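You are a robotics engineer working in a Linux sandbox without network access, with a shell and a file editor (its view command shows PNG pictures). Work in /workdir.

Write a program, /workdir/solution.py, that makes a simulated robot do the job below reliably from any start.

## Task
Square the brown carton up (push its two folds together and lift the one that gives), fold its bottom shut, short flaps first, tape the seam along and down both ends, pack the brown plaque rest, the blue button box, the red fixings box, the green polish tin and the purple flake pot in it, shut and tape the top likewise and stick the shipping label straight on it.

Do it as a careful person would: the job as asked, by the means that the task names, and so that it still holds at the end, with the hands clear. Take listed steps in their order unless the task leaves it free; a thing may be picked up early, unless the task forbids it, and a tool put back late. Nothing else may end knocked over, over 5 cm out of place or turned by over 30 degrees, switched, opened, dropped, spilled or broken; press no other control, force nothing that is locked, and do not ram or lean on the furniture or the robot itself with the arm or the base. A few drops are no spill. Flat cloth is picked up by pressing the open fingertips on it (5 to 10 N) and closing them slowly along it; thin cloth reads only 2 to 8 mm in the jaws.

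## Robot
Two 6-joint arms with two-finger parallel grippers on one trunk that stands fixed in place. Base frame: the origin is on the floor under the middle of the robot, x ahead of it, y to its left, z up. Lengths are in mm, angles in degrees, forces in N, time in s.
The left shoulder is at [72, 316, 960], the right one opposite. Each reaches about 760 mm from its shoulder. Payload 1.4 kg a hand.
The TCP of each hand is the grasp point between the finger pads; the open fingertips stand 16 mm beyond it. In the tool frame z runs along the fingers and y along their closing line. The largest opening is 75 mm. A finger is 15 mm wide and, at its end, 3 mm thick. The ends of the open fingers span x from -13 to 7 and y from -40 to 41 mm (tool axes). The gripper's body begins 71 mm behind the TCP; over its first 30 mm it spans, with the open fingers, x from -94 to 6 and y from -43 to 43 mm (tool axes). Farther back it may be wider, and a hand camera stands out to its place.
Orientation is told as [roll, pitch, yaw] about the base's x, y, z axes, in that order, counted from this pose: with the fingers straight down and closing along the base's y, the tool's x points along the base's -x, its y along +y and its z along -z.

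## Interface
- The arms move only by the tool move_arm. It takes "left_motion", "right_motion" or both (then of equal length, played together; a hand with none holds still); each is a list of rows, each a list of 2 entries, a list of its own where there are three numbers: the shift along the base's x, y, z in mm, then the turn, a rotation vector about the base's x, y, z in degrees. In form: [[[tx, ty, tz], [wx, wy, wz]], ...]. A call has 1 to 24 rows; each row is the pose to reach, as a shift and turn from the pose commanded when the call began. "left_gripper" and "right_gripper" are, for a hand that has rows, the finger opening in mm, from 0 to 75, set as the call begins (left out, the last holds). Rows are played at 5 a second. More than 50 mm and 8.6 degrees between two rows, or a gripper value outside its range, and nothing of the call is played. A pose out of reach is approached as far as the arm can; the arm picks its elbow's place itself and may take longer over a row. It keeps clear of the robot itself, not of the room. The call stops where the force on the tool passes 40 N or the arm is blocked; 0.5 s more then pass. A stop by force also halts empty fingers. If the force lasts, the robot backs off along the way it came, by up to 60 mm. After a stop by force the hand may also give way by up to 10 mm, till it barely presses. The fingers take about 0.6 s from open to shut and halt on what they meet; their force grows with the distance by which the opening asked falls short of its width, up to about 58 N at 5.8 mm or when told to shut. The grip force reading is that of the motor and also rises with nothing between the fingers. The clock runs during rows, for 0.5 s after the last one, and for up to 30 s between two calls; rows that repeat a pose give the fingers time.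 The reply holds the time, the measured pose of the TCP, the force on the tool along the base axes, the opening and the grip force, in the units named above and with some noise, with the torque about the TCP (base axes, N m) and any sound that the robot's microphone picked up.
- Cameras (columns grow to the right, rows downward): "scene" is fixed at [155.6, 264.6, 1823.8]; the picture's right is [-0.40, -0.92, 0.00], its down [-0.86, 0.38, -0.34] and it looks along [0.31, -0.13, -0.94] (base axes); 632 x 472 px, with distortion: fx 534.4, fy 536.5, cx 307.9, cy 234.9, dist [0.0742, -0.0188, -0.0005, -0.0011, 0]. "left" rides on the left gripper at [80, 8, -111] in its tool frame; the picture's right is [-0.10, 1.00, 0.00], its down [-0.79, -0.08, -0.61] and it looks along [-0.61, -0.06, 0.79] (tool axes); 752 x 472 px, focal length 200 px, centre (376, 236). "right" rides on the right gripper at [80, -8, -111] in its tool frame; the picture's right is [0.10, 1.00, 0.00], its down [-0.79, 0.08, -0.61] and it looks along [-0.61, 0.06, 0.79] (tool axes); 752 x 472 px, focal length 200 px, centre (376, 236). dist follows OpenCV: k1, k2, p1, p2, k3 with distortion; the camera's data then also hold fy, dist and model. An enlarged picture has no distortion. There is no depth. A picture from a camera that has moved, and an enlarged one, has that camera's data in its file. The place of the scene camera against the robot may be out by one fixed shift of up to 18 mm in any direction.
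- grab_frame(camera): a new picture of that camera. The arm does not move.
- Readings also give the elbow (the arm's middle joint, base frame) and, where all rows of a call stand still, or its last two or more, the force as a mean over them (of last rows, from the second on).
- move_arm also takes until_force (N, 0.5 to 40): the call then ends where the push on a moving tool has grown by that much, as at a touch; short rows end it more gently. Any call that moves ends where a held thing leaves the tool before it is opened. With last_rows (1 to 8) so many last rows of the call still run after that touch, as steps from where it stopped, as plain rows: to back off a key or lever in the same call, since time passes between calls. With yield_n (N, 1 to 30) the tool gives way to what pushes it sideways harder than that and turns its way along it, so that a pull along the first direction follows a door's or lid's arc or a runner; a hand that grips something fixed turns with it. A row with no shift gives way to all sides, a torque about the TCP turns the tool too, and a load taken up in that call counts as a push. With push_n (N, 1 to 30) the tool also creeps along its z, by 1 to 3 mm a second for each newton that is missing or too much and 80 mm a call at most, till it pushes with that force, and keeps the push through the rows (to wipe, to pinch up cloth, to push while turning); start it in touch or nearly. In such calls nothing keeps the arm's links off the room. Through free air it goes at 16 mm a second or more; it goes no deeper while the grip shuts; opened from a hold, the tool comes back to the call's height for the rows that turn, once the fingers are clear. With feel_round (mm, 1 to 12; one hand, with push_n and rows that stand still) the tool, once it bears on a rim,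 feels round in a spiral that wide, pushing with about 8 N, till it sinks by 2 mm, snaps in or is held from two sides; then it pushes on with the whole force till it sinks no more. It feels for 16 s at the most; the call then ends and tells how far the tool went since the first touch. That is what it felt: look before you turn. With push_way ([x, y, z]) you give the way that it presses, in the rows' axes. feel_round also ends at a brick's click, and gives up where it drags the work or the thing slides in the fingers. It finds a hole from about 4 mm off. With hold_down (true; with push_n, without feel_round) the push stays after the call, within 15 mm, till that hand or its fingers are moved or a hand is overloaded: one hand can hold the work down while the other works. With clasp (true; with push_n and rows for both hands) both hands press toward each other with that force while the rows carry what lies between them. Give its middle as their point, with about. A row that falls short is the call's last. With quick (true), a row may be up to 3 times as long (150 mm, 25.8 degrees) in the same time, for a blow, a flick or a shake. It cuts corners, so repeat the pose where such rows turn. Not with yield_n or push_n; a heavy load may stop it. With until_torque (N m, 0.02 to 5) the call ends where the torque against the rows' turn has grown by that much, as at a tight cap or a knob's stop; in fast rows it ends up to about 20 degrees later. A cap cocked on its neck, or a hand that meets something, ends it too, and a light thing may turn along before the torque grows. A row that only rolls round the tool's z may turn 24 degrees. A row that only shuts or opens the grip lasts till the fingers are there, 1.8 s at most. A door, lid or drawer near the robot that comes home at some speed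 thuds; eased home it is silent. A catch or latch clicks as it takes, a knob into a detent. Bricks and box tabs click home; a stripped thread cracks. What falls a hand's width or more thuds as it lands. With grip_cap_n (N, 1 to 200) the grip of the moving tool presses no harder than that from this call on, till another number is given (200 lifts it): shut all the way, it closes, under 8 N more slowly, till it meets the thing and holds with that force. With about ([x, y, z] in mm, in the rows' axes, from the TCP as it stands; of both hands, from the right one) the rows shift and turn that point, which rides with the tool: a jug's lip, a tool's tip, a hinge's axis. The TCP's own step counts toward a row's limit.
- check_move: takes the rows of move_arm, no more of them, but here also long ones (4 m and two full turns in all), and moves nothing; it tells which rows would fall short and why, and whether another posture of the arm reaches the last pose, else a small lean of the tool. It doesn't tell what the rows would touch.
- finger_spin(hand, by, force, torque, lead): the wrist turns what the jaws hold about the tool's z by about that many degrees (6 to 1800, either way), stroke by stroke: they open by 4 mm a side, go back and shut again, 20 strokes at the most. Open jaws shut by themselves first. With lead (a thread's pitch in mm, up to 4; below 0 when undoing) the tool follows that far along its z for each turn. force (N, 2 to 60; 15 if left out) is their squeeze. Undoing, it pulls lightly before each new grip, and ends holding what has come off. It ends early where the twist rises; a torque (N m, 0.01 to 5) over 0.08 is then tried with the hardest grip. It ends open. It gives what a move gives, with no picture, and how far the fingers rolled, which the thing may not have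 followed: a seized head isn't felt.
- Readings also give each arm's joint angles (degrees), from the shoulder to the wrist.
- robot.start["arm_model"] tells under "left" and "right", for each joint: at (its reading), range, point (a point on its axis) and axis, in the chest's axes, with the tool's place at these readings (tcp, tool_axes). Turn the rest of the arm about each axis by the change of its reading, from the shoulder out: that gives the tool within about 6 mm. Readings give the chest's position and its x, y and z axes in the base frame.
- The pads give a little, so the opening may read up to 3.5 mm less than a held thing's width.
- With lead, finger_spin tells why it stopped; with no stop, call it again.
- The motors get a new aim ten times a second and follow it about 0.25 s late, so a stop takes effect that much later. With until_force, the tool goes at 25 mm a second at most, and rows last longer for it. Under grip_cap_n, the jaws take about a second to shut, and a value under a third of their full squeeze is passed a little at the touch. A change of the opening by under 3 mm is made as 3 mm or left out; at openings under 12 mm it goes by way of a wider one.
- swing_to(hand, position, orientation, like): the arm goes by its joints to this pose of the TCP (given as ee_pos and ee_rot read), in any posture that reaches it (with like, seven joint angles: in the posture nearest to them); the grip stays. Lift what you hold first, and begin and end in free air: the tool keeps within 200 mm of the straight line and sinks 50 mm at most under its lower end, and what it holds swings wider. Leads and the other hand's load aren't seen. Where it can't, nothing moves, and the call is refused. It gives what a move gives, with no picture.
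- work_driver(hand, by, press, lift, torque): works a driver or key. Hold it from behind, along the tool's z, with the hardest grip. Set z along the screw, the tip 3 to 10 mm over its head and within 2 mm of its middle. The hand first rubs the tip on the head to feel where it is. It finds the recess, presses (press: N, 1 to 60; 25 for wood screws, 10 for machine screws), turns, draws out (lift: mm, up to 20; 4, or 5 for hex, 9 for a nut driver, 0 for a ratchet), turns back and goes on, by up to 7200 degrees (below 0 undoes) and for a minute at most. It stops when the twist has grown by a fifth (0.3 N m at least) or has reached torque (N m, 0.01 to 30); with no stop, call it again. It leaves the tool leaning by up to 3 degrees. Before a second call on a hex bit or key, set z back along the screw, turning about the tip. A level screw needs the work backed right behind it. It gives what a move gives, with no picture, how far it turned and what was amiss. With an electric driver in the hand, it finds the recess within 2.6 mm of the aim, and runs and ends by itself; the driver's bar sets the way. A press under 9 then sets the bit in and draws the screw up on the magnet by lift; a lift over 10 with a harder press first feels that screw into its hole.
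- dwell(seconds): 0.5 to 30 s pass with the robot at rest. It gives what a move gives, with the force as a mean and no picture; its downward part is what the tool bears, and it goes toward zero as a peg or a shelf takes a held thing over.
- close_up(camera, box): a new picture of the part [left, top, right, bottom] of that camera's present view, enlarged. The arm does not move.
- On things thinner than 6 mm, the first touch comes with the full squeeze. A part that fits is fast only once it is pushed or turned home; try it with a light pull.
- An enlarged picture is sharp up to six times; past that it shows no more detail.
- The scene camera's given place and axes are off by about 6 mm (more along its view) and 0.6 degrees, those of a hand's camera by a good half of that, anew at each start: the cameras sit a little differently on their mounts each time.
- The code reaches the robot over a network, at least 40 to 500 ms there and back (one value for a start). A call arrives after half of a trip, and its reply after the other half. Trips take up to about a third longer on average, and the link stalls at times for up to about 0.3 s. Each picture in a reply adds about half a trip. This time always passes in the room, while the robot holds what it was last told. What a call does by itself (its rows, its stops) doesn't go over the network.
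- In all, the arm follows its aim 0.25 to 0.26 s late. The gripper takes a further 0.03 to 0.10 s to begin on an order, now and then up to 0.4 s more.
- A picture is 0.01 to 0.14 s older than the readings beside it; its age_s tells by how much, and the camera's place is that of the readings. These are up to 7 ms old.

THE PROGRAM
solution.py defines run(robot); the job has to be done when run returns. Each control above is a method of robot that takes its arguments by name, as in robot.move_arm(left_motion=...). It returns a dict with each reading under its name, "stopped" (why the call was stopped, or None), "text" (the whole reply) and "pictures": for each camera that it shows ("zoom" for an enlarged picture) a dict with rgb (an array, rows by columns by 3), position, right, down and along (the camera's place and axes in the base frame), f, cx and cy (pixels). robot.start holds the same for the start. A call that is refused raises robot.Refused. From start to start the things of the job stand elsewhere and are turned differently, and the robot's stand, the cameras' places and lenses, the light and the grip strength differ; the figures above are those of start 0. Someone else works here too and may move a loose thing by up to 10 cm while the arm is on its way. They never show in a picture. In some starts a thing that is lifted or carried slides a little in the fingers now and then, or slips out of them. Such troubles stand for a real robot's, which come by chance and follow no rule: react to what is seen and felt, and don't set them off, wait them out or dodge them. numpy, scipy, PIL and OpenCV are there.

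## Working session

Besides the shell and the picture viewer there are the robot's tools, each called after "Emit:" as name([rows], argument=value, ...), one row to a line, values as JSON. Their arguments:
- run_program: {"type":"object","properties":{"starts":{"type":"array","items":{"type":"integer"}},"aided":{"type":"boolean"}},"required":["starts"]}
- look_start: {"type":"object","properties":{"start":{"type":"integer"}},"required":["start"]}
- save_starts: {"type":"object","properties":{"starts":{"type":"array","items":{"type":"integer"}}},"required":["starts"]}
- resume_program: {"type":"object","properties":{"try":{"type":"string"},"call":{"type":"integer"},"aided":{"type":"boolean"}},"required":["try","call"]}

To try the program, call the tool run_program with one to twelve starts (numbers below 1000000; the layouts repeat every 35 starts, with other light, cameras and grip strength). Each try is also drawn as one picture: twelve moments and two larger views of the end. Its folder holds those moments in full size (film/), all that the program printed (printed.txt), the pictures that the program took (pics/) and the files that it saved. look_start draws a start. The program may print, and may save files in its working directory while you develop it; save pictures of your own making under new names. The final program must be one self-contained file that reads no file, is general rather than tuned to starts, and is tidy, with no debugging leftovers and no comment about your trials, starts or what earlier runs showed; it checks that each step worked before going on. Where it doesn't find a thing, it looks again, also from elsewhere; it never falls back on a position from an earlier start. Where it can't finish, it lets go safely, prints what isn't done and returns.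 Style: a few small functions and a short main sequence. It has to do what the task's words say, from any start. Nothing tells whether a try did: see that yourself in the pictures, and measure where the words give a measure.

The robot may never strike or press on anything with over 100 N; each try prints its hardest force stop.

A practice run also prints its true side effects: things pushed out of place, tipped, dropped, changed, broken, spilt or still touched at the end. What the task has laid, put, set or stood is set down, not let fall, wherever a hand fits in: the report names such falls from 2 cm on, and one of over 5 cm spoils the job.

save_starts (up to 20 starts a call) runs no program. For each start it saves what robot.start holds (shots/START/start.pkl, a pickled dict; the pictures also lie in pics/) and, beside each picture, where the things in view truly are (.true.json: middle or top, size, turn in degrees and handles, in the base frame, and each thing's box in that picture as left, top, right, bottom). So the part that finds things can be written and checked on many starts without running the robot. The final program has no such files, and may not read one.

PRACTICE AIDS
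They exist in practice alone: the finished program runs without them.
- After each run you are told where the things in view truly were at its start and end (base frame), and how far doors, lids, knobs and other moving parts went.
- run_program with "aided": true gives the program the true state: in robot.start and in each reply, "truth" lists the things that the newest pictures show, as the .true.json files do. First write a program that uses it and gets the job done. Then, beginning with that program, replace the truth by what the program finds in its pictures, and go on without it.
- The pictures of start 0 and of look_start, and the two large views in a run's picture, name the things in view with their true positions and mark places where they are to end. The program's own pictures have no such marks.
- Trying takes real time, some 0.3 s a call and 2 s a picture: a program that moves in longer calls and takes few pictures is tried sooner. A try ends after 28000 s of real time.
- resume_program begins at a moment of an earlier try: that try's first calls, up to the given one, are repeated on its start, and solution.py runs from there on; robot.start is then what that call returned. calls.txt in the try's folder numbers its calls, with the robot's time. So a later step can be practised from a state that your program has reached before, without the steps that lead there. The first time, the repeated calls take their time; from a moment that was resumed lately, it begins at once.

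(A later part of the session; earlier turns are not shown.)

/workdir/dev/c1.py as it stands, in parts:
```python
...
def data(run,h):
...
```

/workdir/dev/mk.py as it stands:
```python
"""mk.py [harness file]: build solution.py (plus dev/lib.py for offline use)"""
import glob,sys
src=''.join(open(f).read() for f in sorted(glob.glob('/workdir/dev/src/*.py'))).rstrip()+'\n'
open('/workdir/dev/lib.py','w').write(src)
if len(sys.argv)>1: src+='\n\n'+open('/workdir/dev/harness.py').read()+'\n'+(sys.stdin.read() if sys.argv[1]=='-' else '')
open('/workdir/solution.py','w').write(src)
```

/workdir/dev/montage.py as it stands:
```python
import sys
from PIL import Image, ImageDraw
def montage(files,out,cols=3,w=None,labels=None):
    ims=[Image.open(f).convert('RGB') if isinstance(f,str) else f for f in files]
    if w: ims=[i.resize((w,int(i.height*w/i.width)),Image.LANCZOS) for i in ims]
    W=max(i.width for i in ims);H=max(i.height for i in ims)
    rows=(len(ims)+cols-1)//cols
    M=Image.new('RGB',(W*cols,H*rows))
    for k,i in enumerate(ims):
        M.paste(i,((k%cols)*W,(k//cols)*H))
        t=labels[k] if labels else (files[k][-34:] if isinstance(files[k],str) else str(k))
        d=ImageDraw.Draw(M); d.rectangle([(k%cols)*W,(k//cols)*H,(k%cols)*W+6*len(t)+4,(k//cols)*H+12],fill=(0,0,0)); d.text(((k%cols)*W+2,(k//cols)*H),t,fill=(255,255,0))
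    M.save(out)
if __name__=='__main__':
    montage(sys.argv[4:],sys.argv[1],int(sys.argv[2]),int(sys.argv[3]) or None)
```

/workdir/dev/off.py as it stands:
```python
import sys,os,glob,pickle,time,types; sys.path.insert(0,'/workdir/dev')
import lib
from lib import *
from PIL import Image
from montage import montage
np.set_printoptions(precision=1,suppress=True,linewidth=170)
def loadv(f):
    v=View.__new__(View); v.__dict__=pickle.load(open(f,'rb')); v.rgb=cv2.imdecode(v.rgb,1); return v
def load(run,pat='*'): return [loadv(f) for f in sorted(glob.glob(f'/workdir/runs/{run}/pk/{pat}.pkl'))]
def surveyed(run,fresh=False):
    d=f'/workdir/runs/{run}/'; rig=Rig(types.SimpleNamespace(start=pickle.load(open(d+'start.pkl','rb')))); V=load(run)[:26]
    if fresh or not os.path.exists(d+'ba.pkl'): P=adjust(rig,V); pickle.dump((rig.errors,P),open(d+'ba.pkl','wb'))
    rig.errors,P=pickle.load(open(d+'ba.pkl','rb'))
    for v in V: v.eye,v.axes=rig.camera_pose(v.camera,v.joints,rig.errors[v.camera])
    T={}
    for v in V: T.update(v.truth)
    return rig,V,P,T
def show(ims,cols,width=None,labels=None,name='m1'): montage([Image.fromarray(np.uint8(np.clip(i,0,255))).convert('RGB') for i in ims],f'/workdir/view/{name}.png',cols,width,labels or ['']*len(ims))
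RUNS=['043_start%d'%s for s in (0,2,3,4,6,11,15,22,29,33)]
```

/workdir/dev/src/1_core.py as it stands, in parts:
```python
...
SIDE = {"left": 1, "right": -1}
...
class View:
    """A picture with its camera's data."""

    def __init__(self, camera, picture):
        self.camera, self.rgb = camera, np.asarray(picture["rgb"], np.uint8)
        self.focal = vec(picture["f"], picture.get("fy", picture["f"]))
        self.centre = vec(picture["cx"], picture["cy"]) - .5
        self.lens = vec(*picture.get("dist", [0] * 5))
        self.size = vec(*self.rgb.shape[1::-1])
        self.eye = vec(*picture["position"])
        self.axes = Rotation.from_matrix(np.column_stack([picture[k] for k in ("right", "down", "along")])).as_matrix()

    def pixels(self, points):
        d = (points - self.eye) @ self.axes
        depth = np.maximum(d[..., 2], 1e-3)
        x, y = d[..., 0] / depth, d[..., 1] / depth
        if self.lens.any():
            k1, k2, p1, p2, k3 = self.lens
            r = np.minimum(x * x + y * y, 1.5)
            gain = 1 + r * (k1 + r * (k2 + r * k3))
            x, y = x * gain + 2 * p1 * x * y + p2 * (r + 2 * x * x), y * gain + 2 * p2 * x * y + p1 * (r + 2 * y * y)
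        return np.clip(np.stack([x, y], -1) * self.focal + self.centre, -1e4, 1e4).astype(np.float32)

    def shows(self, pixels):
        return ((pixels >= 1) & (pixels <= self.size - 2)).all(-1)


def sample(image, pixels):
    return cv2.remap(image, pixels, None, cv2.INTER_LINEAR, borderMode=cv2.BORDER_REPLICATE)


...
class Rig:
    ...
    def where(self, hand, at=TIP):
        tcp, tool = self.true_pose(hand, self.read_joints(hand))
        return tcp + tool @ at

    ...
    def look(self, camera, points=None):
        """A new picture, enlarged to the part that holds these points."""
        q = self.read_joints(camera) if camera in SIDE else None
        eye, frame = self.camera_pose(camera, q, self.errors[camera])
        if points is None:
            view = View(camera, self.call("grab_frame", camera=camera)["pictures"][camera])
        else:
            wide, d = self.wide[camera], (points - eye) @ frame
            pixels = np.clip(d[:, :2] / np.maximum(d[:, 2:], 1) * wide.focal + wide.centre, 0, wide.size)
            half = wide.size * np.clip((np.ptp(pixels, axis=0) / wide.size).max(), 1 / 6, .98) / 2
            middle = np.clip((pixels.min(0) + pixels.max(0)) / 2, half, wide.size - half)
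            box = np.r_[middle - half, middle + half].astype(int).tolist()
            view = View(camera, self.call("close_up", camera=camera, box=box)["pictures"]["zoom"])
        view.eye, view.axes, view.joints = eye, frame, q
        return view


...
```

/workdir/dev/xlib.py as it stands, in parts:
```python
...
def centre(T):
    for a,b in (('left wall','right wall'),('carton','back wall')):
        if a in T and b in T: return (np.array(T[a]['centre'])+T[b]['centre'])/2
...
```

View /workdir/view/m1.png

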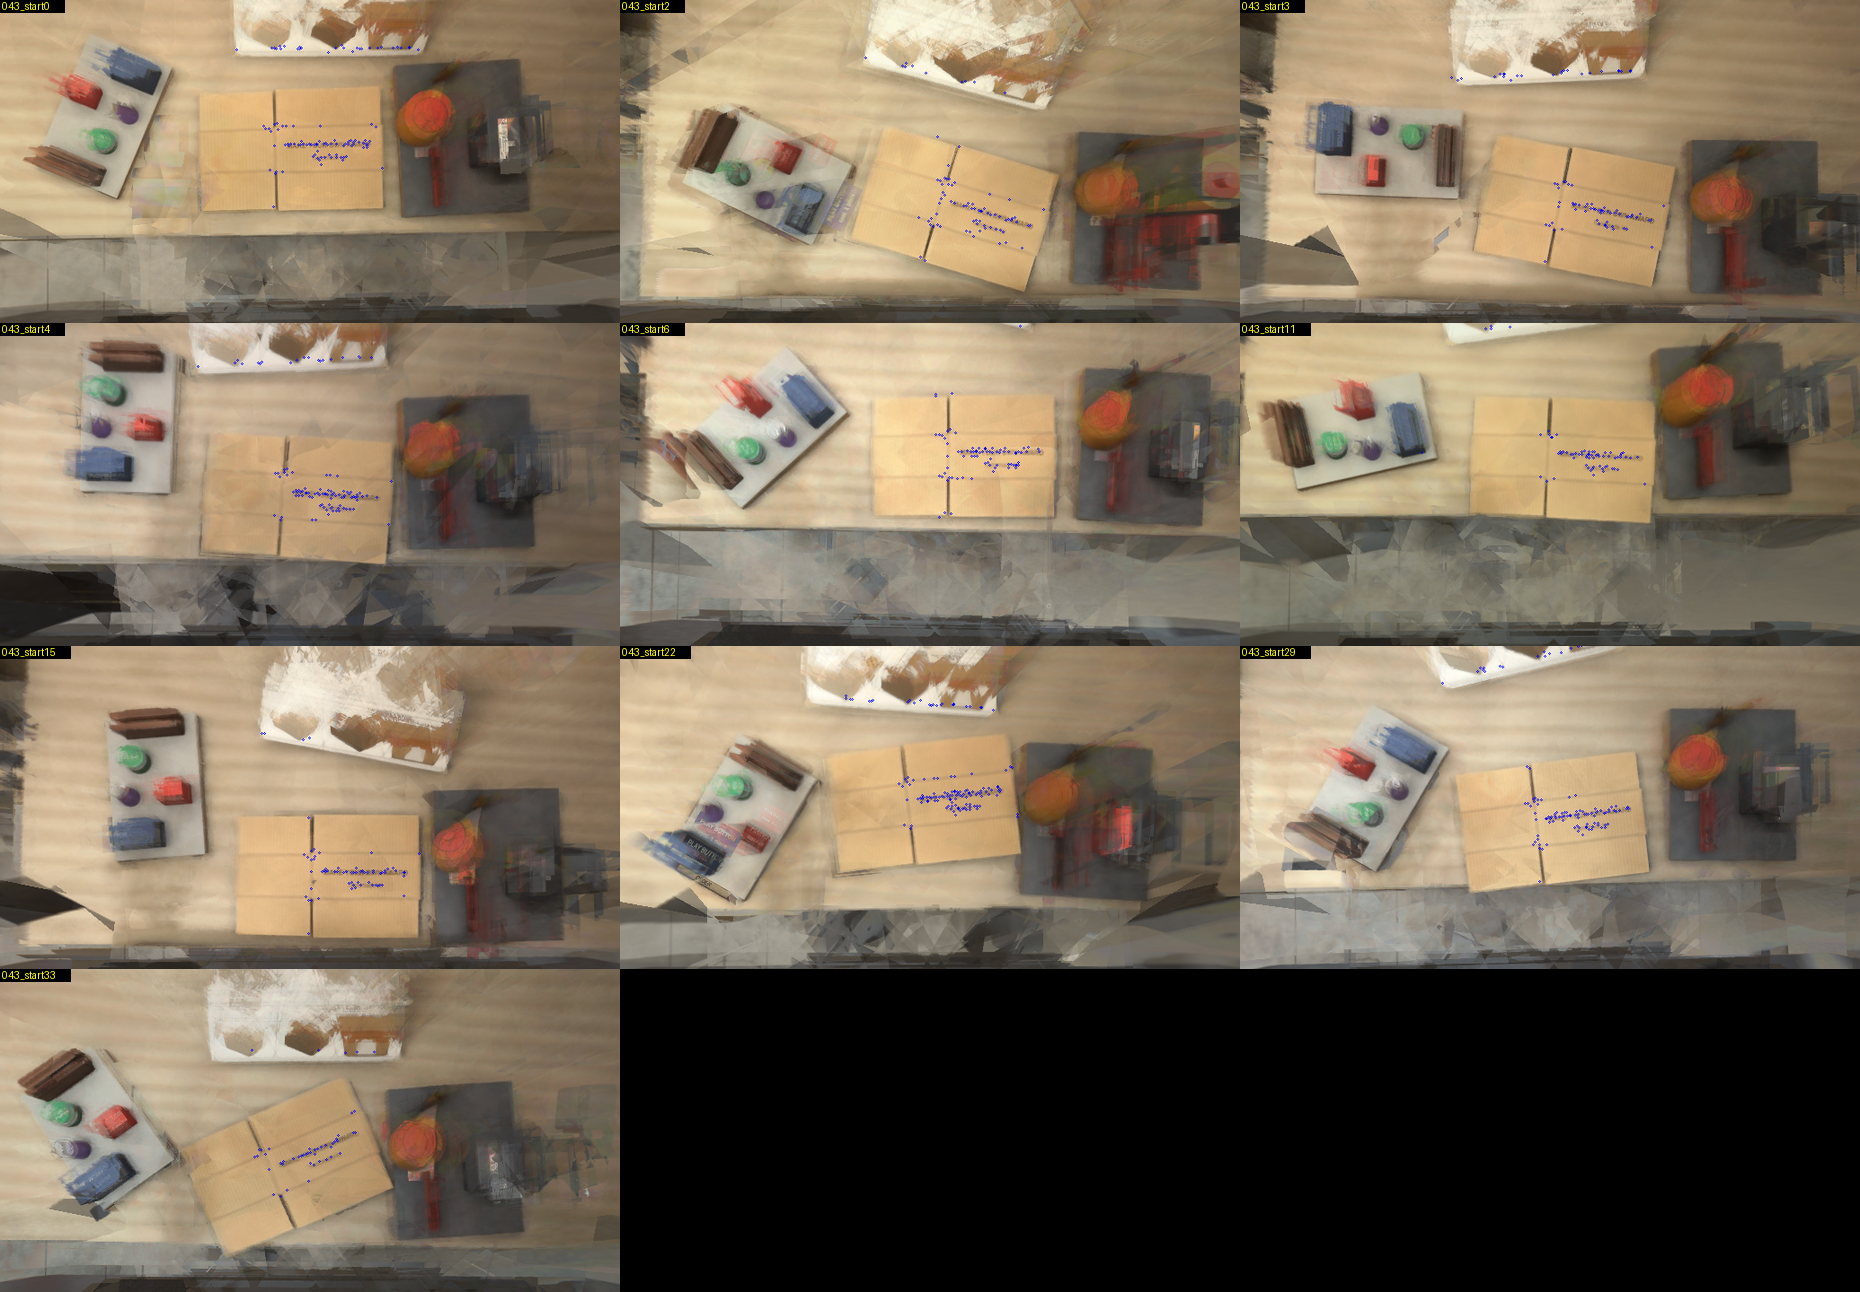

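View /workdir/view/m2.png

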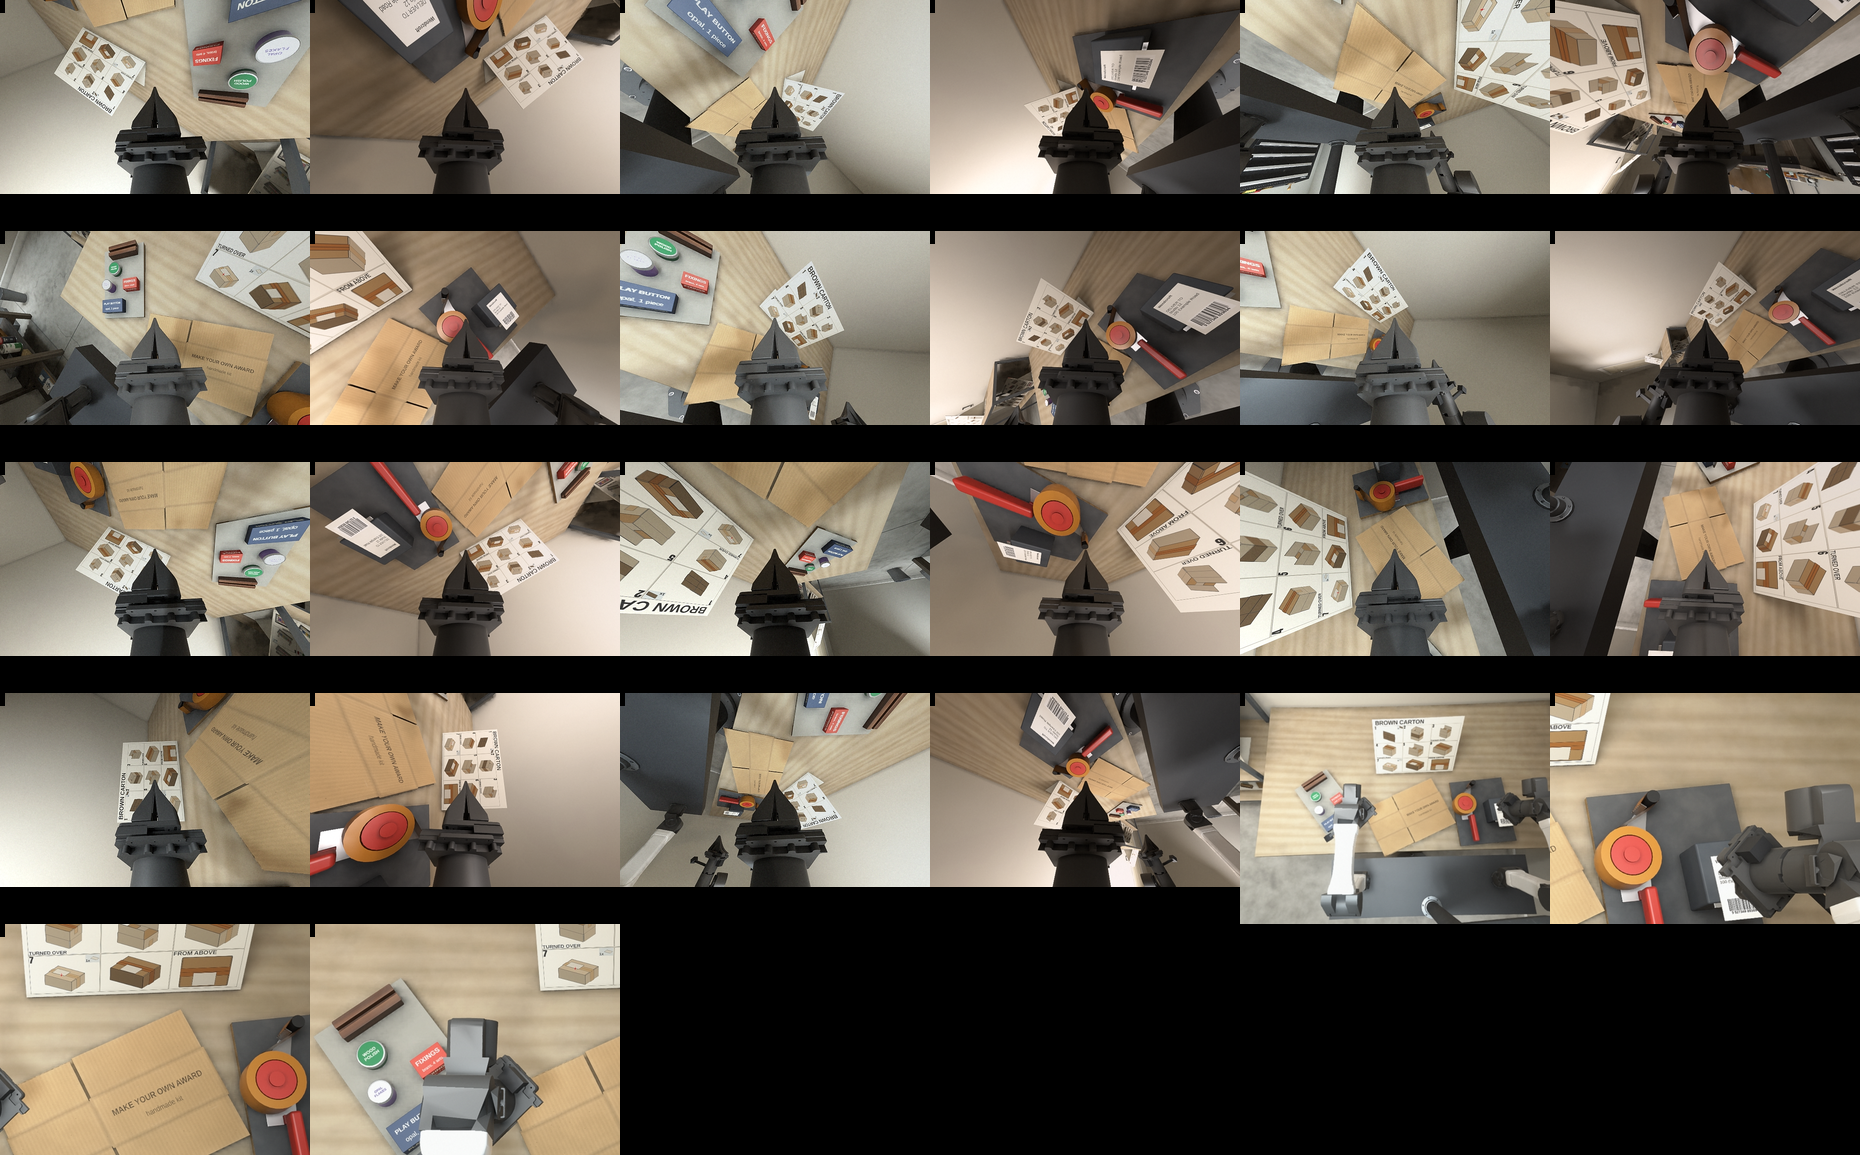

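```bash
cd /workdir/dev; python - <<'E'
import re
p='src/1_core.py'; s=open(p).read()
s=s.replace('''        return ((pixels >= 1) & (pixels <= self.size - 2)).all(-1)
''','''        """Which pixels lie in the picture and are not hidden by the camera's own hand."""
        u, v = pixels[..., 0], pixels[..., 1]
        shown = (u >= 1) & (v >= 1) & (u <= self.size[0] - 2) & (v <= self.size[1] - 2)
        if self.camera in SIDE:
            x, y = (u - self.centre[0]) / self.focal[0], (v - self.centre[1]) / self.focal[1]
            shown &= (y < -.15) | (abs(x) > .17 + self.opening / 290 + .7 * y)
        return shown
''')
s=s.replace('''    """A picture with its camera's data."""
''','''    """A picture with its camera's data."""
    joints, opening = None, 0
''')
s=s.replace("view.eye, view.axes, view.joints = eye, frame, q\n","view.eye, view.axes, view.joints, view.opening = eye, frame, q, self.reply.get(camera + \"_width\", 0)\n")
open(p,'w').write(s)
E
cat > src/3_vision.py <<'E'
# ---------------------------------------------------------------- finding things

def overhead(views, height, middle=(480, 0), reach=(400, 720), size=2):
    """The median of all views, redrawn from straight above for things of this height."""
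    rows, columns = (np.arange(-r, r + size, size) for r in reach)
    grid = np.stack(np.broadcast_arrays(middle[0] - rows[:, None], middle[1] - columns, height), -1)
    layers, count = [], 0
    for view in views:
        pixels = view.pixels(grid)
        shown = view.shows(pixels)[..., None]
        layers.append(np.where(shown, sample(view.rgb, pixels), 255))
        count = count + shown
    rgb = np.take_along_axis(np.sort(layers, axis=0), count[None] // 2, axis=0)[0]
    return View("overhead", dict(rgb=rgb, position=(*middle, height + 1e5), right=-Y, down=-X, along=-Z,
                                 f=1e5 / size, cx=len(columns) / 2, cy=len(rows) / 2))


E
python mk.py; cat > v2.py <<'E'
from off import *
ims=[]
for r in ('043_start15','043_start3'):
    rig,V,P,T=surveyed(r)
    for n,z in (('carton',10),('red tape gun',65),('red tape gun',52),('shipping label',87),('green polish tin',35),('purple flake pot',50)):
        c=T[n]['centre']; print(n,c,T[n]['yaw'])
        if n=='carton': o=overhead(V,z,(c[0],c[1]-85),(220,220),1).rgb
        else: o=overhead(V,z,c[:2],(165,165),.75).rgb
        o=o.copy(); o[220,::4]=0; o[::4,220]=0; ims.append(o)
show(ims[:8],4)
E
python v2.py | head -6
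```

```text
carton [314.0, 56.0, 742.0] -90.0
red tape gun [334.0, -323.0, 784.0] 1.0
red tape gun [334.0, -323.0, 784.0] 1.0
shipping label [294.0, -481.0, 830.0] -89.0
green polish tin [567.0, 389.0, 766.0] -86.0
purple flake pot [489.0, 408.0, 774.0] -86.0
```

View /workdir/view/m1.png

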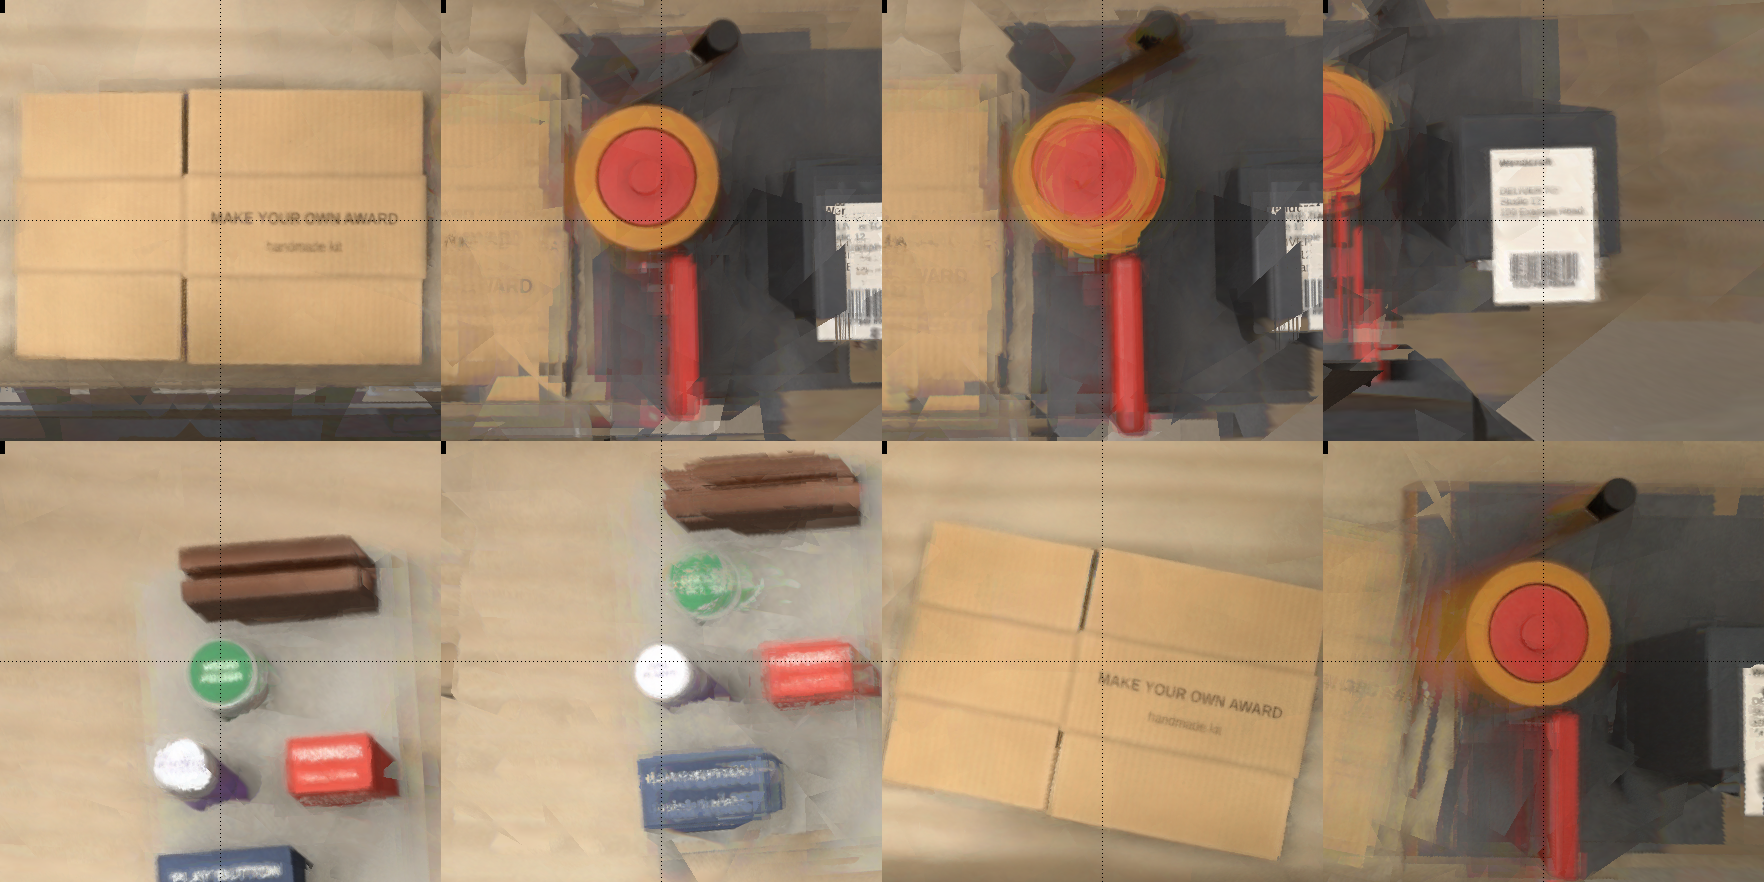

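```bash
cd /workdir; ls; ls dev dev/src
```

```text
L
dev
pics
runs
shots
solution.py
start0
view
dev:
__pycache__
ba.py
c1.py
c2.py
c3.py
c4.py
c5.py
c6.py
cal_0.pkl
cal_29.pkl
cal_7.pkl
design.py
harness.py
k0.py
kin.py
lay.py
lib.py
mk.py
montage.py
off.py
sh.py
src
t1.py
t10.py
t2.py
t3.py
t4.py
t5.py
t6.py
t7.py
t8.py
t9.py
v1.py
v2.py
vis.py
xlib.py

dev/src:
1_core.py
2_calib.py
3_vision.py
```

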